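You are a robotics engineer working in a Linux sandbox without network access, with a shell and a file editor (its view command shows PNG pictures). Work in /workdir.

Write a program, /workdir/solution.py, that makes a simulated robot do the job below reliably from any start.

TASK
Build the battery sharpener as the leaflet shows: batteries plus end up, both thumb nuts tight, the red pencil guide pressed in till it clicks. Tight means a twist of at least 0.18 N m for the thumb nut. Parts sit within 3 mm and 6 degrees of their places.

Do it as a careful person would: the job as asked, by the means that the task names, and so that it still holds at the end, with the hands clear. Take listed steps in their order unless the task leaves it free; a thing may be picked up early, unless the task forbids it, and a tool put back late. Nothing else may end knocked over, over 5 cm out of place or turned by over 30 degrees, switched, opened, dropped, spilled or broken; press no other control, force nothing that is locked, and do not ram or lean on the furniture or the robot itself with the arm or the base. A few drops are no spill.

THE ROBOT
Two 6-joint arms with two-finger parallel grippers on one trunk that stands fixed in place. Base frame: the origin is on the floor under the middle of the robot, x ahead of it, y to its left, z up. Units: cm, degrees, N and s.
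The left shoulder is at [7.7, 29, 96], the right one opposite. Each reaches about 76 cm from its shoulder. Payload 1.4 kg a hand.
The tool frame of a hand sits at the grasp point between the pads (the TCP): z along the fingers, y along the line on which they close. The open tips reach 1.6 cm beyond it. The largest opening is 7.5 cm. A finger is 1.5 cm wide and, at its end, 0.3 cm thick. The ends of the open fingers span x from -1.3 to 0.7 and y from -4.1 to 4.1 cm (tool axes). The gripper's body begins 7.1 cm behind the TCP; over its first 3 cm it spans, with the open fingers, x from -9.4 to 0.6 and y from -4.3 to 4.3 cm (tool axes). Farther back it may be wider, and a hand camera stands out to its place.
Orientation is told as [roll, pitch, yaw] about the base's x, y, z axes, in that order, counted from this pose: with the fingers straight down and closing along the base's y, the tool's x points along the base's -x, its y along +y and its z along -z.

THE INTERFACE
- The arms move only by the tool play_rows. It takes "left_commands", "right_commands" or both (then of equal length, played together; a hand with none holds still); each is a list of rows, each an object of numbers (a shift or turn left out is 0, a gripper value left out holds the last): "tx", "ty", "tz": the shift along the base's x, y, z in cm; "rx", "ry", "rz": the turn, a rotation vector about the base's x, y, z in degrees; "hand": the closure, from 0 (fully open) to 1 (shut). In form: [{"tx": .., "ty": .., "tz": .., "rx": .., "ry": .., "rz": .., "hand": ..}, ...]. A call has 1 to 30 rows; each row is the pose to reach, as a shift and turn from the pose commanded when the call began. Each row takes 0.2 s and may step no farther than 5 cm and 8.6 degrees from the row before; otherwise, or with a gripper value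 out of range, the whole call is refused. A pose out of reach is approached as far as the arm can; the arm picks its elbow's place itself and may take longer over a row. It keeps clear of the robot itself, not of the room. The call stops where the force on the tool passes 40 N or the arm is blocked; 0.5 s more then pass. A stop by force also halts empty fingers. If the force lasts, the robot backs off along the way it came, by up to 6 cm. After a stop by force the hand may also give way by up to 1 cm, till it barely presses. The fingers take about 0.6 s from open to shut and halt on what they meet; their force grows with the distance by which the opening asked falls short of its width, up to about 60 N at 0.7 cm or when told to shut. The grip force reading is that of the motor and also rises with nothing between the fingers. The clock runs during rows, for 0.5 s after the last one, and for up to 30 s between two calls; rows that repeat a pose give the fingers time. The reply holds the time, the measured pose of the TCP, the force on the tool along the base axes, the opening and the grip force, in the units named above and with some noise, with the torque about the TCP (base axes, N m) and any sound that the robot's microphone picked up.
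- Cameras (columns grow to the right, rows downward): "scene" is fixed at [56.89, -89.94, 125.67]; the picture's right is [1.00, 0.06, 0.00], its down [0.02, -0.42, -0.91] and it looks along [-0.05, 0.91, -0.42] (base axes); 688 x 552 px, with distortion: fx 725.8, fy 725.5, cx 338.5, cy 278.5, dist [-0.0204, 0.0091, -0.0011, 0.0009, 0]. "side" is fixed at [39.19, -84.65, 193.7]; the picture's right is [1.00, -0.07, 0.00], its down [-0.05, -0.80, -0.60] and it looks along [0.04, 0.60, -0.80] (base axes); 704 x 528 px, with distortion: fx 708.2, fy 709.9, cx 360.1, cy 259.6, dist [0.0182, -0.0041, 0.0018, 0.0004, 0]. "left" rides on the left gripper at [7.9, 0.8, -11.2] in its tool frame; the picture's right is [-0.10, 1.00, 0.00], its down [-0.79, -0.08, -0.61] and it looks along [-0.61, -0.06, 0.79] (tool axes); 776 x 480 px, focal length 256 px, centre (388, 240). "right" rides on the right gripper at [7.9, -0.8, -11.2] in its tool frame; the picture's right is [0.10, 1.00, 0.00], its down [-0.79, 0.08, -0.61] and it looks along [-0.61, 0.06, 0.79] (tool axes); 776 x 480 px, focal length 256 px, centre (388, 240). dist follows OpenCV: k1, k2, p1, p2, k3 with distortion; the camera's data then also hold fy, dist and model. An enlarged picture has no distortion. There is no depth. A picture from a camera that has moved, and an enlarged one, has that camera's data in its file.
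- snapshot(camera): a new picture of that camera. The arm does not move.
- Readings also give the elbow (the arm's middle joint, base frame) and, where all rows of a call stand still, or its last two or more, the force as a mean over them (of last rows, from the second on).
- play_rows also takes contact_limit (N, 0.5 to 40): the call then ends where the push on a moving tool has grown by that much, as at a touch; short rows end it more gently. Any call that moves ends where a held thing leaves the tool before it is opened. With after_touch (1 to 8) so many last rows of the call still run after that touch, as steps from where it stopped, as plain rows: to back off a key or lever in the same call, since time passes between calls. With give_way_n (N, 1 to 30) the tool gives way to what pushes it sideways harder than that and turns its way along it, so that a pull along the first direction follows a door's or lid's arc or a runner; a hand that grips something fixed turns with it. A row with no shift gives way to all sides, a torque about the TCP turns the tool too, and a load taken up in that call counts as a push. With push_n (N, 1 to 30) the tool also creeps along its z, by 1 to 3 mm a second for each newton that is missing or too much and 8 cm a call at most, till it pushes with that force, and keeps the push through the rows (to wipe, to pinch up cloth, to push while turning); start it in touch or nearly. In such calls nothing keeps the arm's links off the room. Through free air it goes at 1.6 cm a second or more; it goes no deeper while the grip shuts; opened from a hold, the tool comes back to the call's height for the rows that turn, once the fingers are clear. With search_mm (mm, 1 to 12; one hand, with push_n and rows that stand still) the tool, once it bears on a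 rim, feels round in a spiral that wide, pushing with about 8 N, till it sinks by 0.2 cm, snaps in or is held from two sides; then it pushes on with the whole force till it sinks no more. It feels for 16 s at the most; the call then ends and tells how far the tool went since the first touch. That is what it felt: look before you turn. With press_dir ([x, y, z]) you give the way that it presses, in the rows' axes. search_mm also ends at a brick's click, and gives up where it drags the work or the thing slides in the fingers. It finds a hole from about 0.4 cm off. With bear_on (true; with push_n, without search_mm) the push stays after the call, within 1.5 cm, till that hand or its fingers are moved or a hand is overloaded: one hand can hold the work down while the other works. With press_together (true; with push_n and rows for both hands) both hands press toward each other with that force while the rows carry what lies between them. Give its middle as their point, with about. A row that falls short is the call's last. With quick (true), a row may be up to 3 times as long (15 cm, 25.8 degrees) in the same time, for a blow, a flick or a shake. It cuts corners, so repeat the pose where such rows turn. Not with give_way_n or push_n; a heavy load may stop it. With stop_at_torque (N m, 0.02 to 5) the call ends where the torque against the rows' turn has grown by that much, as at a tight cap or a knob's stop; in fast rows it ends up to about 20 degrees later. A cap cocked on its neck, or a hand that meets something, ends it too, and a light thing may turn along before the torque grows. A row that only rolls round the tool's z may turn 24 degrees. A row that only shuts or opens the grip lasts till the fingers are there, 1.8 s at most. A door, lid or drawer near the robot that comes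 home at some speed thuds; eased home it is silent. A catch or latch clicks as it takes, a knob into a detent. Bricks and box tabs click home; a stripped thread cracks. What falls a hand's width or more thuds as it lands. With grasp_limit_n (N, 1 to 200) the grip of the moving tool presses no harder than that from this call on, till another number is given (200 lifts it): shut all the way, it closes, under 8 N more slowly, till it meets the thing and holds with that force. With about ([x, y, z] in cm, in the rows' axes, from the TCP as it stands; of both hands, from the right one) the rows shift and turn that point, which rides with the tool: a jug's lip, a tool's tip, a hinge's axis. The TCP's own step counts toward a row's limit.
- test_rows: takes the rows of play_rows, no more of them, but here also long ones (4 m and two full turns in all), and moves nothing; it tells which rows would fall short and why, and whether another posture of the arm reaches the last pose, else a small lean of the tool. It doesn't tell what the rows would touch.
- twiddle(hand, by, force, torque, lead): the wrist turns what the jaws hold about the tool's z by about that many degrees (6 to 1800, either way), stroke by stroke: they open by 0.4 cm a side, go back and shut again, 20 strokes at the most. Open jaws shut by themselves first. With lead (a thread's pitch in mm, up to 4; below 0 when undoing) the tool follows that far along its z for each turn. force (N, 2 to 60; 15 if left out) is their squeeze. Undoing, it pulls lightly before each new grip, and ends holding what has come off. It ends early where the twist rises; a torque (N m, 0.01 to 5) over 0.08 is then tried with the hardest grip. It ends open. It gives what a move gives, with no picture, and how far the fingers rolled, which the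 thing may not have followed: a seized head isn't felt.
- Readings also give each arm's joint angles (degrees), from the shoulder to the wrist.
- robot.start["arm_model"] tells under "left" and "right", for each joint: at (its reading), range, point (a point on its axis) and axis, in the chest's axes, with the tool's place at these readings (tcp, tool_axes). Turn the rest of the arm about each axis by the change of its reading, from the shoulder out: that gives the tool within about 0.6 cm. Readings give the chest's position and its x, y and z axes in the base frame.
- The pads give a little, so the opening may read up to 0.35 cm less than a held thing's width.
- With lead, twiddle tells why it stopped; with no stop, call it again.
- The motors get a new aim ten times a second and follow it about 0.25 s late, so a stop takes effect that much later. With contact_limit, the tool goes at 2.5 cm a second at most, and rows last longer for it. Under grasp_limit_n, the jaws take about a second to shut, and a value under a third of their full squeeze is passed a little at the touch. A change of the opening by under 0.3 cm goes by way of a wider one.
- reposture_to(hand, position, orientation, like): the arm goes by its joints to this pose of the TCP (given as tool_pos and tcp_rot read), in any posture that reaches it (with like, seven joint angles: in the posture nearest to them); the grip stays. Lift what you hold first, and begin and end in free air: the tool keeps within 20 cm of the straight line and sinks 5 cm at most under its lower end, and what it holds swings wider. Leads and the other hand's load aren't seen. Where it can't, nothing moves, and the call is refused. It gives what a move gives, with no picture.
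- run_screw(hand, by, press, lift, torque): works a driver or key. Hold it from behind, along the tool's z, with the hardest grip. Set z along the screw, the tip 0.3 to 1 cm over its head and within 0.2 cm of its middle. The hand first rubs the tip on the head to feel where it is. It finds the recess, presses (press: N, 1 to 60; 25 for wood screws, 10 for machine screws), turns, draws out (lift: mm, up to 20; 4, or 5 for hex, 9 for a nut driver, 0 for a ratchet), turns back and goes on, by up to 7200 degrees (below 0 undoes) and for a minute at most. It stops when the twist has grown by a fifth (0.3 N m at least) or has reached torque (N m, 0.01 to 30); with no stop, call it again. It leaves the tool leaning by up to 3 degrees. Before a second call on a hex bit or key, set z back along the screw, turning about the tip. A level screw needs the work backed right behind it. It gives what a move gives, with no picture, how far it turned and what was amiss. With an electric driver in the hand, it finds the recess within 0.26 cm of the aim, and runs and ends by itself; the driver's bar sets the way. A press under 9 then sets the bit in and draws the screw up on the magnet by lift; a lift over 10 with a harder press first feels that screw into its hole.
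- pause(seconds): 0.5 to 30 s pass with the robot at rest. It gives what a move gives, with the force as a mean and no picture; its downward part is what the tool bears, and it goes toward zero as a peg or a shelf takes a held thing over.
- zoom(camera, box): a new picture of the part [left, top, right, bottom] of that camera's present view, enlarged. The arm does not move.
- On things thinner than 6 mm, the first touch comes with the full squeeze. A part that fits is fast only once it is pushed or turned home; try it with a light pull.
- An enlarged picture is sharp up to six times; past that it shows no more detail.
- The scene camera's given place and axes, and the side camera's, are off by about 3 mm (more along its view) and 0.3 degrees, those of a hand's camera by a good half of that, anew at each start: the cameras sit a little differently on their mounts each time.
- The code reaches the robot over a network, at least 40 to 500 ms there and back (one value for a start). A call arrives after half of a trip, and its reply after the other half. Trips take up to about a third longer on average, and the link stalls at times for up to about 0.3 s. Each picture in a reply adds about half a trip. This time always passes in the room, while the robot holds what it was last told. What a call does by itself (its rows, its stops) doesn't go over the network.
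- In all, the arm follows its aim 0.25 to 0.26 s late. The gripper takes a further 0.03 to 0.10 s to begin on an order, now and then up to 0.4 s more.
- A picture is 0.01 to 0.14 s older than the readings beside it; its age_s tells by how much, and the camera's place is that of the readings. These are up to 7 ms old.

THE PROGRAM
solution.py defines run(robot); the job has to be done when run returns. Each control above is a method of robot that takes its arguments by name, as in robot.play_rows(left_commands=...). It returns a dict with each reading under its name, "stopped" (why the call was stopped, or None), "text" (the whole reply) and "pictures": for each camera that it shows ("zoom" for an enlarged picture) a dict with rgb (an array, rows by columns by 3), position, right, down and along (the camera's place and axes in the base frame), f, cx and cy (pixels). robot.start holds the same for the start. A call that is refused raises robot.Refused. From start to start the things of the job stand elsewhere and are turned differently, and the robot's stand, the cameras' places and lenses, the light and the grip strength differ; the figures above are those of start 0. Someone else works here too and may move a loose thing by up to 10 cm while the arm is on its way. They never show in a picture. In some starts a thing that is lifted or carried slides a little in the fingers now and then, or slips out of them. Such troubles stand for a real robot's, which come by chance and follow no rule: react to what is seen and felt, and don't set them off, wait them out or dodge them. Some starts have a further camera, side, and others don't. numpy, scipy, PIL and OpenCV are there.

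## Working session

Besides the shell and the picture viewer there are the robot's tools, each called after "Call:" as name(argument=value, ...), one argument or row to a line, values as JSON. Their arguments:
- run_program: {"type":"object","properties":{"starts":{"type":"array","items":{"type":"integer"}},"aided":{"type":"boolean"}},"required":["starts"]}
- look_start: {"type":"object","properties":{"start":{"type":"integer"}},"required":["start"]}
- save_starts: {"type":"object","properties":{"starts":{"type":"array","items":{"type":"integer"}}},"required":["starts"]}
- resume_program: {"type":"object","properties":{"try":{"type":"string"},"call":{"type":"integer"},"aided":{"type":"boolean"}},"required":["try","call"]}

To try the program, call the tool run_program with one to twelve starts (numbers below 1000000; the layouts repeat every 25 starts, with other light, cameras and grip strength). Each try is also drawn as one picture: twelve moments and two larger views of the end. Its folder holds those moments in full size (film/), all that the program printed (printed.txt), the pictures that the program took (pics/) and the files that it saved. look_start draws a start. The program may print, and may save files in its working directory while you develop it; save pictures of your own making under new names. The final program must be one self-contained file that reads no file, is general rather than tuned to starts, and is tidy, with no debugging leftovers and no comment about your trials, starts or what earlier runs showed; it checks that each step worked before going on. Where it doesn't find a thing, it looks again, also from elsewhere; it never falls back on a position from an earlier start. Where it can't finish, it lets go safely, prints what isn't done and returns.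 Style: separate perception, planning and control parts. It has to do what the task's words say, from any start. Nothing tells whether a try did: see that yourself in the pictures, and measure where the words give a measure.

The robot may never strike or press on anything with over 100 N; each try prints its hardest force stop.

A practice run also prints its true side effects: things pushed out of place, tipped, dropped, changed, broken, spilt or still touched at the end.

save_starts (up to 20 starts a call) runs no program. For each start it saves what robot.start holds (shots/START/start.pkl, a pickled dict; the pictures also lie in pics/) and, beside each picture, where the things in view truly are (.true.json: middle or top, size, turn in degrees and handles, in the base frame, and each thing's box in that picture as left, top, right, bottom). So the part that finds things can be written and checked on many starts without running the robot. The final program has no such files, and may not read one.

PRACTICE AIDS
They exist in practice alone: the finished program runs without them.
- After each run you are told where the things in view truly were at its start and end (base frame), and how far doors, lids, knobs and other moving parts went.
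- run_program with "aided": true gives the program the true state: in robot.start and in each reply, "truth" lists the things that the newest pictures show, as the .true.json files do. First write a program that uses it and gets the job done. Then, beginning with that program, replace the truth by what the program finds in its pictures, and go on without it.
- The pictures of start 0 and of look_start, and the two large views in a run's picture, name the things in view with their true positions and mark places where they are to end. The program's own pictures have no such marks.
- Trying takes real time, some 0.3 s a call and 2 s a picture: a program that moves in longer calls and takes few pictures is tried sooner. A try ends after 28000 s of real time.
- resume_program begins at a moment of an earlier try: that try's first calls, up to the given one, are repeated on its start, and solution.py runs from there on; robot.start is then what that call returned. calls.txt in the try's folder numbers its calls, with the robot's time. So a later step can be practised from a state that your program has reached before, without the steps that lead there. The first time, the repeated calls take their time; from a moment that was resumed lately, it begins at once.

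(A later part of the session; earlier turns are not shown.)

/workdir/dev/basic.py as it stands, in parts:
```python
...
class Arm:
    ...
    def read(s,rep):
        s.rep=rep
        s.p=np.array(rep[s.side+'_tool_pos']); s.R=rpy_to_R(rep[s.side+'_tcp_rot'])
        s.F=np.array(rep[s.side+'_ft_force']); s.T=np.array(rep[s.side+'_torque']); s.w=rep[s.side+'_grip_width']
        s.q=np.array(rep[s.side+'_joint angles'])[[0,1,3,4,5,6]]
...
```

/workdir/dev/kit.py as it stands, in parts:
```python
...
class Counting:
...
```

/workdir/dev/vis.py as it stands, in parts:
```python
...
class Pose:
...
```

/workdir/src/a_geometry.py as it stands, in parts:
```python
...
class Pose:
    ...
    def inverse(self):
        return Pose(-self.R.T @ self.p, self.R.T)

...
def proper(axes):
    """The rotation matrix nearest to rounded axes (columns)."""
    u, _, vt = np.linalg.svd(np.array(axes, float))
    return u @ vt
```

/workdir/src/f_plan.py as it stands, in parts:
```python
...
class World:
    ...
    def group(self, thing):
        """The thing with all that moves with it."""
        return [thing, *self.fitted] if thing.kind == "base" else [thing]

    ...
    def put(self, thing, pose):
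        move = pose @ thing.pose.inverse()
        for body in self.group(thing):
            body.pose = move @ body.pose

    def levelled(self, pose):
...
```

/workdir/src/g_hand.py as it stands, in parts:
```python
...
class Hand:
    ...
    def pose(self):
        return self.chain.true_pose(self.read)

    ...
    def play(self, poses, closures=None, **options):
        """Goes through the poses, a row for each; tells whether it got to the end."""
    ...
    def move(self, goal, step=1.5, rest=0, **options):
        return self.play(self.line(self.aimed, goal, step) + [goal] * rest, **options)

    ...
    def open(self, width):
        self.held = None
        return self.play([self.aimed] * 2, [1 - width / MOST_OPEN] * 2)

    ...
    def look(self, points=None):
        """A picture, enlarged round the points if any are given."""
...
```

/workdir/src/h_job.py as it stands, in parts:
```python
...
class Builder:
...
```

```bash
cd /workdir; cat src/g_hand.py src/h_job.py
```

```text
from f_plan import *
# ======================================================================================
# Control: one hand with its camera
# ======================================================================================


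class Setback(Exception):
    """A move didn't work out; the step is planned anew."""


class Hand:
    """Poses given to and told by a hand are true ones; read and aim are in the robot's own reckoning."""

    def __init__(self, robot, side):
        self.robot, self.side, self.chain = robot, side, Chain(robot.start, side)
        self.note(robot.start)
        self.aim, self.closure, self.held = self.read, 0.0, None
        self.lens = robot.start["pictures"][side]
        self.mount = self.read.inverse() @ camera_pose(self.lens)
        self.squeeze = None

    def note(self, reply):
        side = self.side
        turned = Rotation.from_euler("xyz", reply[f"{side}_tcp_rot"], degrees=True).as_matrix()
        self.read = Pose(reply[f"{side}_tool_pos"], turned @ FINGERS_DOWN)
        self.force = np.array(reply.get(f"{side}_mean force", reply[f"{side}_ft_force"]))
        self.torque, self.opening = np.array(reply[f"{side}_torque"]), reply[f"{side}_grip_width"]
        self.stopped, self.text = reply.get("stopped"), reply.get("text", "")

    @property
    def pose(self):
        return self.chain.true_pose(self.read)

    @property
    def aimed(self):
        return self.chain.true_pose(self.aim)

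    def play(self, poses, closures=None, **options):
        """Goes through the poses, a row for each; tells whether it got to the end."""
        readings = [self.chain.reading_for(pose) for pose in poses]
        closures = [self.closure] * len(poses) if closures is None else closures
        for first in range(0, len(readings), 30):
            rows = []
            for reading, closure in zip(readings[first:first + 30], closures[first:]):
                twist = self.aim.twist_to(reading)
                rows.append(dict(zip(("tx", "ty", "tz", "rx", "ry", "rz", "hand"),
                                     map(float, (*twist[:3], *np.degrees(twist[3:]), closure)))))
            self.note(self.robot.play_rows(**{f"{self.side}_commands": rows}, **options))
            self.closure = rows[-1]["hand"]
            self.aim = self.aim_after([self.aim, *readings[first:first + 30]])
            trace(self, poses[first + len(rows) - 1], len(rows), options)  # dev
            if self.stopped:
                return False
        return True

    def aim_after(self, readings):
        """The pose that stays commanded after a call that was to pass through these readings."""
        if not self.stopped:
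            return readings[-1]
        if "line" not in self.stopped:
            return self.read
        passed = [a.moved(a.twist_to(b) * share) for a, b in zip(readings, readings[1:]) for share in np.linspace(0, 1, 9)]
        return min(passed, key=lambda pose: np.linalg.norm(pose.twist_to(self.read) * (1, 1, 1, 5, 5, 5)))

    def line(self, start, goal, step):
        twist = start.twist_to(goal)
        count = 1 + int(max(np.linalg.norm(twist[:3]) / step, np.degrees(np.linalg.norm(twist[3:])) / min(6, 4 * step)))
        return [start.moved(twist * (i + 1) / count) for i in range(count)]

    def move(self, goal, step=1.5, rest=0, **options):
        return self.play(self.line(self.aimed, goal, step) + [goal] * rest, **options)

    def settle(self, goal):
        """Comes to the goal in a dwindling spiral, which leaves friction and play evenly spread."""
        spiral = [goal.shifted(radius * direction(120 * i)) for i, radius in enumerate(np.linspace(0.35, 0.04, 9))]
        return self.play(self.line(self.aimed, spiral[0], 1.0) + spiral[1:] + [goal] * 2)

    def swing(self, pivot, degrees, sink=0.0, step=7.0, **options):
        """Turns the tool about the upright line through the pivot."""
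        twist = np.r_[0, 0, -sink, 0, 0, np.radians(degrees)]
        arc = [self.aimed.moved(twist * share, pivot) for share in np.linspace(0, 1, 2 + int(abs(degrees) / step))[1:]]
        return self.play(arc + arc[-1:] * 2, **options)

    def follow(self, route):
        poses = []
        for first, last in zip(route, route[1:]):
            gap = stance_gap(first, last)
            if gap > 0.01:
                count = 1 + int(max(gap / 2.2, (abs(last - first)[[0, 3, 4, 5]]).sum() / 7))
                poses += [pose_of(self.chain, stance) for stance in np.linspace(first, last, count + 1)[1:]]
                poses.append(poses[-1])
        return self.play(poses)

    def open(self, width):
        self.held = None
        return self.play([self.aimed] * 2, [1 - width / MOST_OPEN] * 2)

    def shut(self, force):
        self.squeeze = force
        return self.play([self.aimed] * 3, [1.0] * 3, grasp_limit_n=force)

    def screens(self):
        return [piece.at(self.pose, 0.08).faces for piece in finger_pieces(self.opening) + PALM[:2]]

    def look(self, points=None):
        """A picture, enlarged round the points if any are given."""
        if points is None:
            picture = self.robot.snapshot(camera=self.side)["pictures"][self.side]
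        else:
            box = zoom_box(View.of(self.lens, self.pose @ self.mount), points)
            picture = self.robot.zoom(camera=self.side, box=box)["pictures"]["zoom"]
        self.read = camera_pose(picture) @ self.mount.inverse()
        return View.of(picture, self.pose @ self.mount, self.screens())


def zoom_box(view, points):
    """The part of a view, of its own proportions, that holds the points."""
    pixels = np.clip(view.project(points)[0], 0, view.size)
    low, high = pixels.min(0), pixels.max(0)
    size = view.size * np.clip(1.08 * ((high - low) / view.size).max(), 1 / 6, 1)
    corner = np.clip((low + high - size) / 2, 0, view.size - size)
    return [int(value) for value in (*corner, *(corner + size))]
from g_hand import *
# ======================================================================================
# Control: taking parts up and fitting them
# ======================================================================================

STANDING = (1.0, 1.0, 0.4, 0.008, 0.008, 0.1)  # how far a thing on the table may seem off its known pose
GRIPPED = (0.25, 0.12, 0.25, 0.012, 0.06, 0.02)  # and a held one, in the tool's axes
SEATED = (0.06, 0.06, 0.15, 0.012, 0.012, 0.01)  # and a fitted one, on the base
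GOOD_SIGHT = 0.42
GENTLE = 20  # N; joint friction alone reads up to about 15


def alignment(part, target, turned):
    """The move that brings a part onto the target; a round part keeps its own turn."""
    if turned:
        return target @ part.inverse()
    return Pose().moved(np.r_[target.p - part.p, np.cross(part.R[:, 2], target.R[:, 2])], part.p)


class Builder:
    def __init__(self, robot):
        self.robot, self.world = robot, World()
        self.hands = [Hand(robot, side) for side in ("left", "right")]

    # ---- moving about

    def travel(self, hand, goal, thing=None):
        """Takes the hand, with the thing that it holds, to the goal."""
        room = self.world.room(self.world.group(thing) if thing else ())
        route = plan_route(hand.chain, room, Load.of(hand.opening, hand.held), hand.aimed, goal)
        if route is None:
            raise Setback("no clear way")
        if not hand.follow(route):
            raise Setback(f"stopped on the way: {hand.stopped}")
        if not thing and np.linalg.norm(hand.aim.twist_to(hand.read) * (1, 1, 1, 20, 20, 20)) > 0.5:
            hand.aim = hand.read
            hand.move(goal)

    def park(self, hand):
        goal = tool_pose((27, 1.4 * hand.chain.foot[1], self.world.table + 25), 0, 0)
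        if np.linalg.norm(hand.pose.p - goal.p) > 2:
            self.travel(hand, goal)

    def make_way_for(self, hand):
        for other in self.hands:
            if other is not hand:
                self.park(other)

    # ---- looking closely

    def check_standing(self, hand, thing, radius):
        """The pose in which the hand's camera sees a thing that stands on the table."""
        view = hand.look(np.vstack([thing.corners + shift for shift in radius * np.r_[np.eye(3)[:2], -np.eye(3)[:2]]]))
        seen = sight([view], [thing], self.world.bodies([thing]), STANDING, radius)
        log("standing", thing.kind, "q", seen.quality, seen.count, "shift", seen.pose.p - thing.pose.p, "lean", seen.pose.lean, show("stand " + thing.kind, view, [thing.at(seen.pose)], self.world.bodies([thing])))  # dev
        if seen.quality < GOOD_SIGHT:
            raise Setback(f"the {thing.kind} isn't where it was")
        self.world.put(thing, self.world.levelled(seen.pose) if thing.kind != "motor" else upright(np.r_[seen.pose.p[:2], thing.pose.p[2]]))
        return seen.pose

    def check_held(self, hand, thing, view, radius=0.0):
        """Measures how the thing lies in the hand."""
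        body = hand.held.at(hand.pose @ hand.held.pose)
        others = self.world.bodies(self.world.group(thing))
        seen = sight([view], [body], others, information_of(GRIPPED, hand.pose.R), radius)
        held = hand.pose.inverse() @ seen.pose
        log("held", thing.kind, "q", seen.quality, seen.count, "change", hand.held.pose.twist_to(held) * [1, 1, 1, 57, 57, 57], "pinch", held((*GRIPS[thing.kind].axes[0], 1.5)), show("held " + thing.kind, view, [body.at(seen.pose)], others))  # dev
        if seen.quality < GOOD_SIGHT - 0.1:
            raise Setback(f"the {thing.kind} isn't in the hand")
        hand.held = body.at(held)
        return seen.pose

    def held_corners(self, hand):
        return hand.pose(hand.held.corners)

    # ---- taking up and setting down

    def pick(self, plan, thing):
        hand, kind = plan.hand, thing.kind
        grasp = thing.pose @ plan.grasp
        self.make_way_for(hand)
        hand.open(open_width(kind))
        self.travel(hand, grasp.lifted(approach_height(kind)))
        pose = thing.pose
        for radius in (1.2, 0.3):
            seen = self.check_standing(hand, thing, radius)
            grasp, pose = alignment(pose, seen, kind in TURNED_PARTS) @ grasp, seen
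            if radius > 1:
                hand.move(grasp.lifted(approach_height(kind)))
            hand.move(grasp, step=0.5, rest=1, contact_limit=GENTLE)
        hand.shut(GRIPS[kind].force)
        if abs(hand.opening + 0.15 - 2 * GRIPS[kind].radius) > 0.4:
            hand.open(open_width(kind))
            hand.move(grasp.lifted(approach_height(kind)))
            raise Setback(f"the grip on the {kind} missed")
        hand.held = Body(kind, hand.pose.inverse() @ pose)
        hand.move(grasp.lifted(3.0 if kind == "motor" else 1.5), step=0.5, rest=1)
        self.check_held(hand, thing, hand.look(self.held_corners(hand)), 0.5)

    def tool_for(self, hand, target):
        """The tool's pose that puts the held thing on the target."""
        return alignment(target, target, True) @ target @ hand.held.pose.inverse()

    def carried_to(self, hand, plan, height):
        """The tool's pose with the held thing upright, this high over the plan's goal."""
        tool = (plan.goal @ plan.grasp).lifted(height)
        return alignment(tool @ hand.held.pose, plan.goal.lifted(height), hand.held.kind in TURNED_PARTS) @ tool

    def let_go(self, hand, thing, rise):
        hand.open(open_width(thing.kind, 0.5))
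        hand.move(hand.aimed.lifted(rise), step=0.8)

    def set_down(self, plan, thing):
        hand = plan.hand
        self.travel(hand, self.carried_to(hand, plan, 1.5), thing)
        part = self.check_held(hand, thing, hand.look(self.held_corners(hand)), 0.5)
        hand.move(alignment(part, plan.goal.lifted(0.7), thing.kind in TURNED_PARTS) @ hand.aimed)
        hand.move(hand.aimed.lifted(-0.9 - max(0, hand.aimed.p[2] - hand.pose.p[2])), step=0.25, rest=1, contact_limit=GENTLE)
        self.world.put(thing, self.world.levelled(hand.pose @ hand.held.pose))
        self.let_go(hand, thing, approach_height(thing.kind))
        self.check_standing(hand, thing, 0.8)

    # ---- fitting

    def check_seat(self, hand, thing, step):
        """Where the held thing and its seat are, as one picture of each shows them."""
        world = self.world
        base, held = world.base, hand.held.at(hand.pose @ hand.held.pose)
        frame = world.fitted_as("hood") or [base, *world.fitted_as("gear deck")]
        wide = hand.look(np.vstack([frame[0].corners, held.corners]))
        close = hand.look(np.vstack([held.corners, base.pose(np.add(step.seat, UP * (step.gates[0] - 1.5)))]))
        part = self.check_held(hand, thing, close, 0.5)
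        others = [*world.bodies([*frame, thing]), held.at(part)]
        seen = sight([wide, close], frame, others, (0.4, 0.4, 0.3, 0.01, 0.01, 0.03), 0.8)
        log("frame q", seen.quality, seen.count, "shift", frame[0].pose.twist_to(seen.pose) * [1, 1, 1, 57, 57, 57], show("seat", wide, [b.at(seen.pose @ frame[0].pose.inverse() @ b.pose) for b in frame], others))  # dev
        if seen.quality < GOOD_SIGHT - 0.1:
            raise Setback("the base isn't where it was")
        world.put(base, seen.pose @ frame[0].pose.inverse() @ base.pose)
        seat = base.pose @ Pose(step.seat)
        for mate in world.fitted_as(step.mate):
            rest = [*world.bodies([mate, thing]), held.at(part)]
            guide = sight([close, wide], [mate], rest, SEATED) if mate not in frame[:1] else seen
            if guide.quality > GOOD_SIGHT:
                entry = seat(UP * step.gates[0])
                shift = (guide.pose @ (base.pose @ Pose(STEP_OF[mate.kind].seat, base.pose.R.T @ mate.pose.R)).inverse())(entry) - entry
                seat = seat.shifted(shift * (1, 1, 0))
                log("mate q", guide.quality, guide.count, "shift", shift, show("mate", close, [mate.at(guide.pose)], rest))  # dev
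        off = seat.inverse() @ part  # dev
        log("OFF", off.p, "lean", off.lean, "yaw", off.yaw)  # dev
        return part, seat

    def line_up(self, hand, thing, step, height):
        turned = thing.kind in TURNED_PARTS
        probes = np.array([(x - step.seat[0], y, thing.height - 1.6) for x, y in RODS] if turned else [(0, 0, 0)])
        for _ in range(5):
            part, seat = self.check_seat(hand, thing, step)
            off = seat.inverse() @ part
            if np.linalg.norm((off(probes) - probes)[:, :2], axis=1).max() < 0.08 and abs(off.p[2] - height) < 0.2 and off.lean < 1.0:
                break
            hand.settle(alignment(part, seat @ Pose(UP * height), turned) @ hand.aimed)
        return part, seat

    def lead_in(self, plan, thing, step):
        """Takes the held thing through its gates; tells how high over its seat it then is."""
        hand = plan.hand
        self.travel(hand, self.carried_to(hand, plan, step.gates[0] + 1.5), thing)
        hand.settle((self.carried_to(hand, plan, step.gates[0] + 0.9) @ hand.pose.inverse()) @ hand.aimed)
        part, seat = self.line_up(hand, thing, step, step.gates[0] + 0.4)
        height = (seat.inverse() @ part).p[2]
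        for gate in step.gates:
            if height > gate + 0.8:
                hand.move(hand.aimed.lifted(gate + 0.4 - height), step=0.4, rest=1, contact_limit=GENTLE)
                part, seat = self.line_up(hand, thing, step, gate + 0.4) if thing.kind == "hood" else self.check_seat(hand, thing, step)
                height = (seat.inverse() @ part).p[2]
            hand.move(hand.aimed.lifted(max(gate - 0.7, 0) - height), step=0.2, rest=2, contact_limit=GENTLE)
            part, seat = self.check_seat(hand, thing, step)
            height = (seat.inverse() @ part).p[2]
            if height > gate - 0.3:
                raise Setback(f"the {thing.kind} doesn't go in")
        return height

    def insert(self, plan, thing, step):
        hand, world = plan.hand, self.world
        height = self.lead_in(plan, thing, step)
        hand.move(hand.aimed.lifted(plan.drop - 0.1 - height), step=0.4, rest=2, contact_limit=GENTLE)
        part, _ = self.check_seat(hand, thing, step)
        thing.pose = alignment(part, world.base.pose @ Pose(step.seat), False) @ part
        world.fitted.append(thing)
        if thing.kind == "thumb nut":
            return self.screw_down(hand, thing)
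        if thing.kind == "pencil guide":
            return self.press_home(hand, thing, step)
        self.let_go(hand, thing, max(approach_height(thing.kind), step.gates[0] + 1 - plan.drop - GRIPS[thing.kind].floor))
        view = hand.look(thing.corners)  # dev
        seen = sight([view], [thing], world.bodies([thing]), (0.2, 0.2, 0.3, 0.02, 0.02, 0.03), 0.3)  # dev
        log("AFTER", thing.kind, seen.quality, seen.count, seen.pose.p - thing.pose.p, show("after", view, [thing.at(seen.pose)], world.bodies([thing])))  # dev
        world.put(world.base, world.levelled(world.base.pose))

    def centre_on(self, hand, thing, grasp):
        """Looks at a fitted round thing, and brings the tool to this pose relative to it."""
        view = hand.look(thing.corners)
        seen = sight([view], [thing], self.world.bodies([thing]), (0.3, 0.3, 0.3, 0.01, 0.01, 0.1), 0.6)
        log("centre", seen.quality, seen.pose.p - thing.pose.p, show("centre", view, [thing.at(seen.pose)]))  # dev
        if seen.quality < GOOD_SIGHT:
            raise Setback(f"the {thing.kind} isn't where it was")
        thing.pose = upright(seen.pose.p, seen.pose.yaw)
        hand.move((upright(seen.pose.p) @ grasp @ hand.pose.inverse()) @ hand.aimed, step=0.4, rest=1, contact_limit=GENTLE)

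    def screw_down(self, hand, nut):
        tilt, first, last = plan_strokes(self.world, hand, nut)
        log("strokes", tilt, first, last)  # dev
        grasp = grasp_on(nut.kind, (0, 0), first, tilt)
        hand.swing(nut.pose.p, -np.clip(wrap(yaw_and_tilt(hand.aimed)[0] - last), 0, 60), stop_at_torque=0.3)
        self.let_go(hand, nut, 2.5)
        hand.open(open_width(nut.kind))
        self.travel(hand, (upright(nut.pose.p) @ grasp).lifted(2.5))
        self.centre_on(hand, nut, grasp.lifted(1.0))
        for _ in range(int(2000 / (first - last))):
            self.centre_on(hand, nut, grasp)
            hand.shut(GRIPS[nut.kind].force)
            free = hand.swing(nut.pose.p, last - first, sink=0.04, stop_at_torque=0.25)
            free = free and hand.torque[2] < 0.15
            hand.open(open_width(nut.kind))
            hand.swing(nut.pose.p, wrap(first - yaw_and_tilt(hand.aimed)[0]))
            if not free:
                break
        self.centre_on(hand, nut, grasp)
        hand.shut(60)
        hand.move(hand.aimed.lifted(-1.2), step=0.3, rest=1)
        for _ in range(16):
            hand.swing(nut.pose.p, -3, step=1.0)
            hand.look(nut.corners)  # dev
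            log("TIGHT lag", np.degrees(hand.aim.twist_to(hand.read)[5]), "Tz", hand.torque[2], "yaw", yaw_and_tilt(hand.pose)[0], [(t["name"][-4:], t["yaw"], t["centre"]) for t in self.robot.last.get("truth", []) if t["centre"][2] > 80 and t["name"][-4:] in (" nut", "hood")])  # dev
            if hand.torque[2] > 0.7:
                break
        hand.move(hand.pose)
        self.let_go(hand, nut, 3)

    def press_home(self, hand, thing, step):
        self.let_go(hand, thing, 3)
        hand.open(0.0)
        yaw, tilt = yaw_and_tilt(hand.pose)
        tips = tool_pose((0, 0, 0), yaw, tilt)
        tips = tips.shifted(UP * thing.height - tips((0, 0, 1.65)))
        self.centre_on(hand, thing, tips.lifted(1.0))
        self.centre_on(hand, thing, tips.lifted(0.3))
        for _ in range(9):
            hand.move(hand.aimed.lifted(-0.5), step=0.2, rest=2)
            log("PRESS", repr(hand.text.split("chest axes")[1][60:]), [k for k in self.robot.last if "left" not in k and "right" not in k])  # dev
            view = hand.look(thing.corners)  # dev
            seen = sight([view], [thing], self.world.bodies([thing]), (0.2, 0.2, 0.4, 0.02, 0.02, 0.03), 0.5)  # dev
            log("guide", seen.quality, seen.pose.p, show("press", view, [thing.at(seen.pose)]))  # dev
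            if "click" in hand.text or hand.stopped:
                break
        hand.move(hand.pose.lifted(3))

    def do_step(self, step):
        world = self.world
        move = plan_base_move(world, self.hands, 3)
        if move:
            log("== base to", move.goal.p, move.goal.yaw, move.hand.side, move.cost, yaw_and_tilt(world.base.pose @ move.grasp))  # dev
            self.pick(move, world.base)
            self.set_down(move, world.base)
        thing = world.loose(step.kind)[0]
        while True:
            plan, direct = plan_fitting(world, self.hands, thing, step)
            log("==", step.kind, "direct" if direct else plan.goal.p, plan.hand.side, plan.cost, np.round(yaw_and_tilt(thing.pose @ plan.grasp)), np.round(yaw_and_tilt(plan.goal @ plan.grasp)), plan.drop)  # dev
            self.pick(plan, thing)
            if direct:
                return self.insert(plan, thing, step)
            self.set_down(plan, thing)
```

```bash
cd /workdir; for f in kit.py harness.py exp1.py brief.sh mont.py util.py; do echo "#### $f"; cat dev/$f; done; cat solution.py
```

```text
#### kit.py
"""Development helpers: logging, overlays, world seeded from the truth."""
import os
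os.environ.setdefault('OMP_NUM_THREADS','1');os.environ.setdefault('OPENBLAS_NUM_THREADS','1')
import sys;sys.path[:0]=['/workdir/src','/workdir/dev']
import builtins,pickle,time,json,glob,ctypes
try:
    _c=ctypes.CDLL('libc.so.6');_c.mallopt(-1,1<<28);_c.mallopt(-3,1<<25)
except Exception: pass
import numpy as np
from PIL import Image
np.set_printoptions(precision=2,suppress=True,linewidth=250)
T0=time.time();LOG=[None];COUNT=[0];CALLS=[0]
def log(*a):
    builtins.print('[%4d c%d]'%(time.time()-T0,CALLS[0]),*[('%.2f'%x if isinstance(x,(float,np.floating)) else x) for x in a],file=LOG[0] or sys.stdout,flush=True)
def trace(h,goal,n,opt):
    e=goal.twist_to(h.pose)
    snd=[l for l in h.text.split('\n') if 'sound' in l.lower() or 'click' in l.lower() or 'thud' in l.lower()]
    log('   .',h.side[0],n,'to',goal.p,'err',e[:3],'%.1fdeg'%np.degrees(np.linalg.norm(e[3:])),'F',h.force.round(0),'T',h.torque,'w',h.opening,opt or '',h.stopped or '',snd or '')
def show(tag,view,bodies,others=()):
    from c_vision import outline
    im=(255*(view.rgb/255)**.7).astype(np.uint8)
    for b in bodies:
        l=outline(view,[b],[o for o in [*bodies,*others] if o is not b],b.pose.p,5)
        for u,v in np.rint(l.pixels).astype(int): im[v,u]=(255,255,0)
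    COUNT[0]+=1;os.makedirs('ov',exist_ok=True)
    Image.fromarray(im[::-1,::-1] if im.shape[1]==776 else im).save('ov/%03d_%s.jpg'%(COUNT[0],tag.replace(' ','_')),quality=90)
    return COUNT[0]
builtins.log=log;builtins.trace=trace;builtins.show=show
class Counting:
    def __init__(s,robot): s._r=robot;s.start=robot.start;s.Refused=robot.Refused;s.last=robot.start
    def __getattr__(s,k):
        f=getattr(s._r,k)
        def g(**kw):
            r=f(**kw);CALLS[0]+=1;s.last=r;return r
        return g
KIND={'sharpener base':'base','sharpener hood':'hood'}
def truth_of(st):
    T={}
    for f in glob.glob('/workdir/shots/%d/pics/*.true.json'%st):
        for t in json.load(open(f))['things']: T[t['name'],tuple(t['centre'])]=t
    return list(T.values())
def bodies_of(truth):
    from b_models import Body,upright
    return [Body(KIND.get(t['name'],t['name']),upright([*t['centre'][:2],t['foot_top_z'][0]],t['yaw'])) for t in truth]
class Fake:
    Refused=Exception
    def __init__(s,st): s.start=pickle.load(open('/workdir/shots/%d/start.pkl'%st,'rb'))
#### harness.py
from kit import *
import kit,traceback
from h_job import *
def seed(b,robot,st):
    w=b.world;w.things=bodies_of(truth_of(st))
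    m=w.loose('motor')[0];w.things.append(Body('motor block',upright([*m.pose.p[:2],74],0)))
    P=np.array([t.pose.p[:2] for t in w.things]);n=-direction({0:42,9:-3,3:-3}[st])[:2]
    w.table_edges=np.array([[*n,-(P@n).max()-6]])
    w.things.append(Body('pencil guide',upright([*GUIDE[st],74])))
    E=pickle.load(open('/workdir/dev/errors.pkl','rb'))
    for h in b.hands: h.chain.errors=E[st,h.side]
GUIDE={0:(19.4,24.2),9:(44.2,33.5),3:(29.7,23.9)}
def save(b,k):
    pickle.dump(dict(k=k,world=b.world,hands=[{a:v for a,v in h.__dict__.items() if a!='robot'} for h in b.hands],calls=CALLS[0]),open('state_%02d.pkl'%k,'wb'))
    log('#### saved before step',k,'at call',CALLS[0])
def go(robot,steps,resume=None):
    LOG[0]=open('log.txt','a');st=int(os.getcwd().split('start')[-1].split('_')[0]);robot=Counting(robot)
    if resume:
        S=pickle.load(open(resume,'rb'));b=Builder.__new__(Builder);b.robot=robot;b.world=S['world'];b.hands=[];CALLS[0]=S['calls']
        for d in S['hands']:
            h=Hand.__new__(Hand);h.__dict__.update(d);h.robot=robot;b.hands.append(h)
    else:
        b=Builder(robot);seed(b,robot,st)
    try:
        for k in steps:
            save(b,k);b.do_step(STEPS[k])
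        save(b,k+1)
    except Exception: log(traceback.format_exc());print(traceback.format_exc()[-300:])
    return b
#### exp1.py
from harness import *
def reseed(b):
    for h in b.hands:
        if h.held is not None or h.closure>0.95: h.open(7)
        h.move(h.aimed.lifted(max(0,96-h.aimed.p[2])))
    for h in b.hands: b.park(h)
    T=[]
    for cam in('side','scene'): T+=b.robot.snapshot(camera=cam)['truth']
    B=bodies_of(T)
    for t in b.world.things:
        if t in b.world.fitted: continue
        c=[x for x in B if x.kind==t.kind and not any(np.linalg.norm(x.pose.p-f.pose.p)<1.5 for f in b.world.things if f is not t and f.kind==t.kind)]
        if c: b.world.put(t,min(c,key=lambda x:np.linalg.norm(x.pose.p-t.pose.p)).pose)
def run(robot):
    LOG[0]=open('log.txt','a');st=int(os.getcwd().split('start')[-1].split('_')[0]);robot=Counting(robot)
    b=Builder(robot);seed(b,robot,st)
    for k in range(16):
        log('######## step',k)
        for attempt in range(2):
            try: b.do_step(STEPS[k]);break
            except Setback as e:
                log('SETBACK',e);held=any(h.held is not None for h in b.hands)
                if held: return
                reseed(b)
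            except Exception: log(traceback.format_exc());return
        else: return
    for h in b.hands: b.park(h)
#### brief.sh
#!/bin/bash
# brief.sh run [from_call]
grep -v "^\[.*\]    \. " $1/log.txt | grep -v "held \|standing\|####" | sed -e 's/base shift \[[^]]*\]//' | awk -v f=${2:-0} '{c=$0; sub(/^\[ *[0-9]+ c/,"",c); if (c+0>=f || $0 !~ /^\[/) print}' | cut -c1-${3:-150}
#### mont.py
#!/usr/bin/env python3
import sys,glob
from PIL import Image,ImageDraw
# usage: mont.py out cols scale files...
out,cols,sc=sys.argv[1],int(sys.argv[2]),float(sys.argv[3])
fs=sys.argv[4:]
ims=[Image.open(f).convert('RGB') for f in fs]
ims=[im.resize((int(im.width*sc),int(im.height*sc)),Image.LANCZOS) for im in ims]
w=max(i.width for i in ims);h=max(i.height for i in ims)
W=Image.new('RGB',(w*cols,h*((len(ims)+cols-1)//cols)))
for i,im in enumerate(ims):
    ImageDraw.Draw(im).text((3,3),fs[i].split('/')[-1][:-4],fill=(255,255,0))
    W.paste(im,((i%cols)*w,(i//cols)*h))
W.save(out)
#### util.py
import json,numpy as np,glob,os
from PIL import Image
def load(path):
    d=json.load(open(path[:-4]+'.json'))
    p={k:(np.array(v) if isinstance(v,list) else v) for k,v in d.items()}
    p['rgb']=np.array(Image.open(path).convert('RGB'));return p
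def ray(p,u,v):
    return p['along']+p['right']*(u-p['cx'])/p['f']+p['down']*(v-p['cy'])/p['f']
def onz(p,u,v,z):
    d=ray(p,u,v);return p['position']+d*(z-p['position'][2])/d[2]
def height(p,u,v,xy):
    d=ray(p,u,v);t=((xy[:2]-p['position'][:2])@d[:2])/(d[:2]@d[:2]);return (p['position']+t*d)[2]
import sys;sys.path.insert(0,'/workdir/dev')
from exp1 import *
```

```bash
cd /workdir; echo 3; dev/brief.sh runs/011_start3 0 210 | tail -30; echo 0;  dev/brief.sh runs/011_start0 0 210 | tail -22; echo 9;  dev/brief.sh runs/011_start9 0 210 | tail -22
```

```text
3
[  15 c0] == base to [40. -9. 74.] -90.00 left 0.72 (-46.0, 42.0)
[  47 c18] == idler gear direct right 1.32 [54.  0.] [91.  0.] 0
[  63 c32] SETBACK the grip on the idler gear missed
[  73 c39] == idler gear direct right 1.30 [54.  0.] [90.  0.] 0
[  86 c50] SETBACK the grip on the idler gear missed
0
[ 162 c96] OFF [ 0.13 -0.02  3.23] lean 0.24 yaw 60.15
[ 167 c99] frame q 0.82 283 shift [-0.01 -0.01  0.03 -0.07  0.05  0.02] 40
[ 167 c99] OFF [-0.06  0.01  3.17] lean 0.08 yaw 60.04
[ 171 c102] frame q 0.79 240 shift [-0.01  0.02 -0.07  0.06  0.03 -0.02] 42
[ 171 c102] OFF [-0.02  0.02  2.25] lean 0.15 yaw 60.00
[ 175 c105] frame q 0.68 213 shift [-0.04 -0.02 -0.   -0.1   0.11  0.05] 44
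[ 175 c105] OFF [ 0.02  0.04 -0.04] lean 0.26 yaw 60.01
[ 178 c108] AFTER spacer 0.71 299 [ 0.08 -0.03  0.  ] 45
[ 185 c108] == spacer direct left 3.57 [-57.  14.] [-40.  14.] 2.50
[ 204 c122] frame q 0.74 544 shift [-0.05  0.01 -0.02  0.02 -0.14  0.14] 50
[ 204 c122] OFF [-0.05 -0.08 11.29] lean 0.89 yaw 80.48
[ 209 c125] frame q 0.75 544 shift [-0.03  0.   -0.01 -0.04  0.04  0.06] 52
[ 209 c125] OFF [ 0.11  0.1  11.  ] lean 1.31 yaw 80.45
[ 212 c128] frame q 0.75 552 shift [ 0.06  0.    0.05 -0.01 -0.07  0.01] 54
[ 212 c128] OFF [-0.06 -0.05 10.81] lean 2.84 yaw 80.39
[ 216 c131] frame q 0.76 536 shift [-0.03  0.04  0.01  0.01  0.08  0.07] 56
[ 216 c131] OFF [ 0.    0.05 10.91] lean 6.32 yaw 80.46
[ 220 c134] frame q 0.78 441 shift [-0.02 -0.06  0.13 -0.15 -0.14 -0.03] 58
[ 220 c134] OFF [ 0.01  0.09 10.24] lean 14.08 yaw 81.06
[ 226 c138] frame q 0.73 332 shift [-0.04  0.13  0.5   0.13  0.04 -0.08] 60
[ 226 c138] OFF [0.39 0.41 8.61] lean 30.84 yaw 84.08
[ 230 c141] SETBACK the spacer isn't in the hand
9
[ 194 c119] frame q 0.78 279 shift [-0.03 -0.04  0.02 -0.07  0.1  -0.04] 45
[ 194 c119] OFF [-0.12  0.    3.23] lean 0.24 yaw -60.12
[ 198 c122] frame q 0.80 280 shift [ 0.05  0.03  0.    0.   -0.07  0.09] 47
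[ 198 c122] OFF [0.15 0.13 3.14] lean 0.16 yaw -60.09
[ 202 c125] frame q 0.78 276 shift [-0.02 -0.02  0.01  0.07  0.05 -0.04] 49
[ 202 c125] OFF [-0.09 -0.13  3.1 ] lean 0.31 yaw -60.27
[ 206 c128] frame q 0.76 279 shift [-0.08 -0.08 -0.02 -0.06 -0.05 -0.11] 51
[ 206 c128] OFF [-0.08  0.04  3.29] lean 0.73 yaw -60.10
[ 212 c132] frame q 0.78 239 shift [ 0.01  0.07 -0.02  0.02 -0.14  0.15] 53
[ 212 c132] OFF [0.04 0.03 2.2 ] lean 1.37 yaw -60.28
[ 218 c135] frame q 0.65 216 shift [-0.02 -0.01 -0.02  0.1   0.46 -0.06] 55
[ 218 c135] OFF [ 0.05  0.03 -0.07] lean 3.06 yaw -60.16
[ 221 c138] AFTER spacer 0.68 301 [ 0.06 -0.04  0.08] 56
[ 225 c138] == spacer direct left 4.39 [-7. 28.] [-70.  28.] 1.50
[ 248 c152] frame q 0.79 525 shift [ 0.15  0.14  0.3  -0.02  0.36  0.27] 61
[ 248 c152] OFF [ 0.04  0.   11.08] lean 9.54 yaw -19.99
[ 252 c155] frame q 0.77 305 shift [-0.09  0.09  0.32  0.04 -0.07 -0.07] 63
[ 252 c155] OFF [0.15 0.23 9.67] lean 21.09 yaw -18.93
[ 259 c158] frame q 0.59 420 shift [ 0.06  0.65  1.    0.98  0.29 -0.54] 65
[ 259 c158] OFF [0.61 0.7  6.84] lean 45.01 yaw -14.21
[ 265 c161] frame q 0.31 368 shift [ 0.79 -0.06  0.68 -1.83 -0.37 -1.  ] 67
[ 265 c161] SETBACK the base isn't where it was
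```

```bash
cd /workdir; awk '{c=$0; sub(/^\[ *[0-9]+ c/,"",c); if (c+0>=18) print}' runs/011_start3/log.txt | cut -c1-220 | head -50; ls runs/011_start3/ov
```

```text
[  43 c18] standing base q 0.82 526 shift [ 0.09 -0.    0.05] lean 0.34 5
[  47 c18] == idler gear direct right 1.32 [54.  0.] [91.  0.] 0
[  51 c19]    . l 30 to [35.32 36.38 96.94] err [-1.04  0.67 -0.11] 4.0deg F [5. 2. 2.] T [-0.1   0.02 -0.05] w 1.56   
[  52 c20]    . l 9 to [27.   42.01 99.  ] err [-1.06  0.76 -0.11] 4.3deg F [1. 0. 1.] T [-0.04 -0.04  0.01] w 1.56   
[  53 c21]    . l 1 to [27.   42.01 99.  ] err [-0.12  0.1   0.04] 0.2deg F [ 2.  3. -0.] T [ 0.05  0.   -0.07] w 1.56   
[  53 c22]    . r 2 to [ 27.   -41.99  99.  ] err [-0.06  0.14 -0.1 ] 0.1deg F [ 1. -1.  1.] T [-0.01  0.05  0.01] w 3.10   
[  56 c23]    . r 30 to [26.93  2.35 96.99] err [-0.05  0.04 -0.2 ] 0.2deg F [3. 6. 2.] T [-0.04  0.04 -0.01] w 3.10   
[  57 c24]    . r 10 to [29.37  6.13 78.83] err [-0.07  0.02  0.04] 0.2deg F [-2. -3.  0.] T [-0.01  0.   -0.01] w 3.10   
[  58 c25] standing idler gear q 0.78 244 shift [-0.06  0.37 -0.38] lean 0.61 6
[  58 c26]    . r 1 to [29.29  6.49 78.45] err [-0.03  0.04 -0.01] 0.1deg F [0. 1. 1.] T [-0.01  0.04  0.06] w 3.10   
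[  59 c27]    . r 6 to [29.29  6.49 76.12] err [0.   0.11 0.02] 0.3deg F [-4. -6.  1.] T [ 0.04 -0.01  0.01] w 3.10 {'contact_limit': 20}  
[  60 c28] standing idler gear q 0.70 271 shift [-0.17  0.07 -0.39] lean 0.42 7
[  61 c29]    . r 2 to [29.13  6.57 76.11] err [0.02 0.16 0.03] 0.4deg F [-1. -2.  1.] T [0.   0.   0.01] w 3.10 {'contact_limit': 20}  
[  62 c30]    . r 3 to [29.12  6.56 76.11] err [0.03 0.18 0.02] 0.3deg F [3. 5. 1.] T [-0.09 -0.01 -0.02] w 2.57 {'grasp_limit_n': 30}  
[  62 c31]    . r 2 to [29.12  6.56 76.11] err [-0.02  0.06 -0.07] 0.1deg F [ 1.  2. -0.] T [-0.03  0.01  0.02] w 3.11   
[  63 c32]    . r 2 to [29.13  6.57 78.44] err [-0.05  0.03 -0.25] 0.2deg F [ 0.  2. -2.] T [ 0.05 -0.01  0.03] w 3.11   
[  63 c32] SETBACK the grip on the idler gear missed
[  63 c33]    . l 1 to [27.   42.01 99.  ] err [-0.07  0.12  0.03] 0.2deg F [-0.  0.  0.] T [0.02 0.02 0.  ] w 1.56   
[  64 c34]    . r 12 to [29.12  6.56 96.  ] err [ 1.43  2.59 -1.16] 6.9deg F [-6. -8. -5.] T [ 0.96 -0.53  0.01] w 3.11   
[  67 c35]    . r 30 to [ 29.13 -40.42  98.81] err [ 0.08  0.01 -1.13] 0.3deg F [ 3. -2.  2.] T [0.   0.06 0.03] w 3.11   
[  68 c36]    . r 3 to [ 27.   -41.99  99.  ] err [ 0.11 -0.01 -0.96] 0.3deg F [ 3. -1.  0.] T [ 0.   -0.02  0.03] w 3.11   
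[  68 c37]    . r 1 to [ 27.   -41.99  99.  ] err [-0.08 -0.   -0.16] 0.3deg F [ 1.  0. -2.] T [-0.04 -0.01 -0.03] w 3.11   
[  73 c39] == idler gear direct right 1.30 [54.  0.] [90.  0.] 0
[  76 c40]    . r 2 to [ 27.   -41.99  99.  ] err [-0.11  0.02 -0.09] 0.2deg F [ 2. -0. -0.] T [-0.02 -0.01  0.02] w 3.11   
[  78 c41]    . r 30 to [26.93  2.44 96.99] err [-0.29 -0.07  0.14] 0.3deg F [2. 2. 2.] T [-0.02  0.03  0.05] w 3.11   
[  79 c42]    . r 10 to [29.37  6.23 78.83] err [-0.1  -0.08  0.17] 0.2deg F [-2. -4.  0.] T [-0.02  0.   -0.02] w 3.11   
[  80 c43] standing idler gear q 0.76 244 shift [-0.1   0.28 -0.38] lean 0.63 8
[  81 c44]    . r 1 to [29.24  6.49 78.45] err [-0.05 -0.07  0.18] 0.4deg F [1. 1. 2.] T [-0.02  0.06  0.  ] w 3.11   
[  81 c45]    . r 6 to [29.24  6.49 76.12] err [-0.14 -0.05  0.11] 0.4deg F [0. 0. 1.] T [0.   0.05 0.02] w 3.11 {'contact_limit': 20}  
[  83 c46] standing idler gear q 0.73 271 shift [-0.16  0.09 -0.4 ] lean 0.42 9
[  83 c47]    . r 2 to [29.09  6.6  76.1 ] err [-0.14 -0.06  0.02] 0.3deg F [2. 1. 1.] T [-0.01  0.05  0.04] w 3.11 {'contact_limit': 20}  
[  84 c48]    . r 3 to [29.09  6.59 76.1 ] err [-0.09 -0.08  0.03] 0.3deg F [0. 0. 0.] T [-0.03  0.03 -0.03] w 2.58 {'grasp_limit_n': 30}  
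[  85 c49]    . r 2 to [29.09  6.59 76.1 ] err [-0.12 -0.01 -0.  ] 0.3deg F [-1. -2.  1.] T [ 0.02 -0.01  0.04] w 3.04   
[  86 c50]    . r 2 to [29.09  6.6  78.43] err [-0.17 -0.05 -0.14] 0.5deg F [ 0. -0. -2.] T [ 0.02  0.   -0.01] w 3.04   
[  86 c50] SETBACK the grip on the idler gear missed
[  86 c51]    . l 1 to [27.   42.01 99.  ] err [-0.06  0.1   0.03] 0.2deg F [-0.  0.  0.] T [ 0.   -0.01 -0.01] w 1.56   
[  87 c52]    . r 12 to [29.09  6.59 96.  ] err [ 1.21  2.35 -1.03] 6.5deg F [ -7. -12.  -7.] T [ 0.98 -0.57  0.01] w 3.04   
[  90 c53]    . r 30 to [ 29.13 -40.42  98.81] err [-0.2  -0.01 -0.73] 0.2deg F [ 0.  1. -2.] T [-0.03  0.05  0.01] w 3.04   
[  90 c54]    . r 3 to [ 27.   -41.99  99.  ] err [-0.19 -0.03 -0.66] 0.2deg F [ 2. -1.  1.] T [-0.02  0.02  0.01] w 3.04   
[  91 c55]    . r 1 to [ 27.   -41.99  99.  ] err [-0.02 -0.12  0.07] 0.3deg F [-2.  2. -2.] T [-0.02 -0.04  0.01] w 3.04   
001_stand_base.jpg
002_stand_base.jpg
003_held_base.jpg
004_held_base.jpg
005_stand_base.jpg
006_stand_idler_gear.jpg
007_stand_idler_gear.jpg
008_stand_idler_gear.jpg
009_stand_idler_gear.jpg
```

```bash
cd /workdir; python3 dev/mont.py /tmp/m.png 2 1 runs/011_start3/ov/006* runs/011_start3/ov/007*; grep -h "held " runs/011_start*/log.txt | cut -c1-200 | awk 'NR%4==1' | head -40; ls runs/011_start3/pics | head -30
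```

```text
[  35 c11] held base q 0.78 468 change [-0.05 -0.07  0.09  0.54 -0.11 -0.03] pinch [-1.77  6.26 10.49] 3
[  72 c35] held idler gear q 0.75 157 change [-0.   -0.    0.    0.01 -0.02  0.02] pinch [-0.2   0.1   1.04] 11
[ 110 c61] held drive gear q 0.61 273 change [ 0.02 -0.01 -0.03  0.26  0.03  0.13] pinch [-0.33 -0.14  1.3 ] 21
[ 148 c86] held spacer q 0.74 232 change [-0.09  0.14  0.01  0.02 -0.1  -0.01] pinch [-0.33  0.1   0.91] 32
[ 167 c99] held spacer q 0.68 233 change [ 0.01  0.   -0.02 -0.06 -0.    0.04] pinch [-0.32  0.1   0.9 ] 39
[ 204 c122] held spacer q 0.64 229 change [ 0.   -0.    0.01  0.01  0.22 -0.01] pinch [-0.4   0.1   0.85] 49
[ 220 c134] held spacer q 0.62 230 change [ 0.  0. -0. -0. -0.  0.] pinch [-0.38  0.1   0.83] 57
[  38 c13] held base q 0.82 534 change [-0.07  0.01  0.02 -0.21 -0.29 -0.09] pinch [ 2.92  6.23 10.05] 4
[  68 c33] held idler gear q 0.50 204 change [-0.27  0.13  0.19  1.36  0.83  1.15] pinch [-0.06  0.19  1.27] 8
[ 108 c59] held idler gear q 0.66 177 change [-0.01  0.    0.02 -0.06 -0.07 -0.01] pinch [-0.2   0.22  1.07] 16
[ 140 c81] held drive gear q 0.65 285 change [-0.03  0.29  0.18 -0.22 -0.12 -0.5 ] pinch [0.   0.22 1.71] 27
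[ 158 c94] held drive gear q 0.65 286 change [ 0.   -0.   -0.    0.   -0.01 -0.  ] pinch [0.01 0.22 1.71] 34
[ 193 c119] held spacer q 0.64 211 change [ 0.02  0.   -0.02 -0.12  0.07  0.08] pinch [-0.35  0.05  0.9 ] 44
[ 212 c132] held spacer q 0.64 214 change [ 0.    0.    0.   -0.09  0.13  0.06] pinch [-0.36  0.05  0.9 ] 52
[ 252 c155] held spacer q 0.60 215 change [-0.01 -0.    0.02 -0.03 -0.08  0.05] pinch [-0.37  0.06  0.89] 62
000_left.json
000_left.png
000_right.json
000_right.png
000_scene.json
000_scene.png
000_side.json
000_side.png
006_zoom.json
006_zoom.png
010_zoom.json
010_zoom.png
014_zoom.json
014_zoom.png
017_zoom.json
017_zoom.png
023_zoom.json
023_zoom.png
032_zoom.json
032_zoom.png
036_zoom.json
036_zoom.png
048_side.json
048_side.png
049_scene.json
049_scene.png
054_zoom.json
054_zoom.png
058_zoom.json
058_zoom.png
```

View /tmp/m.png

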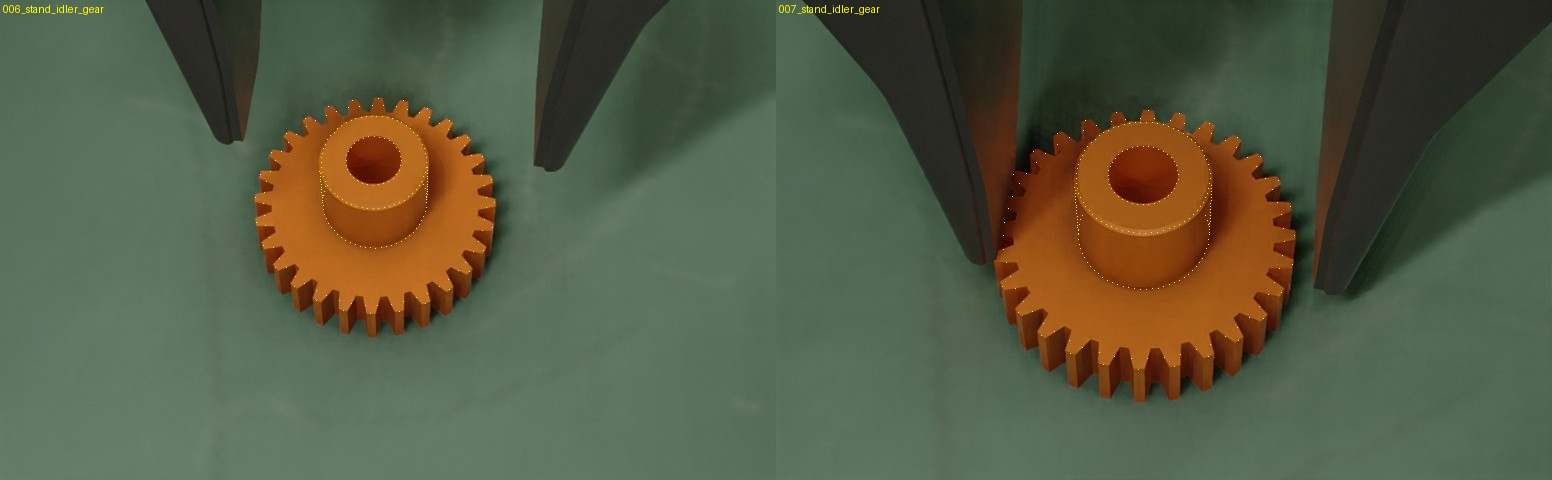

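```bash
cd /workdir; python3 - <<'E'
import re
s=open('src/f_plan.py').read()
s=s.replace("""        move = pose @ thing.pose.inverse()
        for body in self.group(thing):
            body.pose = move @ body.pose
""","""        move = pose @ thing.pose.inverse()
        for body in self.group(thing):
            body.pose = Pose(move(body.pose.p), proper(move.R @ body.pose.R))
""")
open('src/f_plan.py','w').write(s)
E
cat > dev/exp2.py <<'E'
from harness import *
def run(robot):
    LOG[0]=open('log.txt','a');robot=Counting(robot)
    b=Builder(robot);D=[]
    for h in b.hands:
        for w in (7.5,0):
            if w<7: h.play([h.aimed]*5,[1]*5,grasp_limit_n=5)
            v=h.look(h.pose(np.array([(x,y,z) for x in(-2.5,1) for y in(-5,5) for z in(-1,2.2)])))
            D.append(dict(side=h.side,opening=h.opening,rgb=v.rgb,f=v.focal,c=v.centre,mount=(h.mount.p,h.mount.R)))
    pickle.dump(D,open('fingers.pkl','wb'))
E
echo "import sys;sys.path.insert(0,'/workdir/dev')
from exp2 import *" > solution.py
```

```text
(no output)
```

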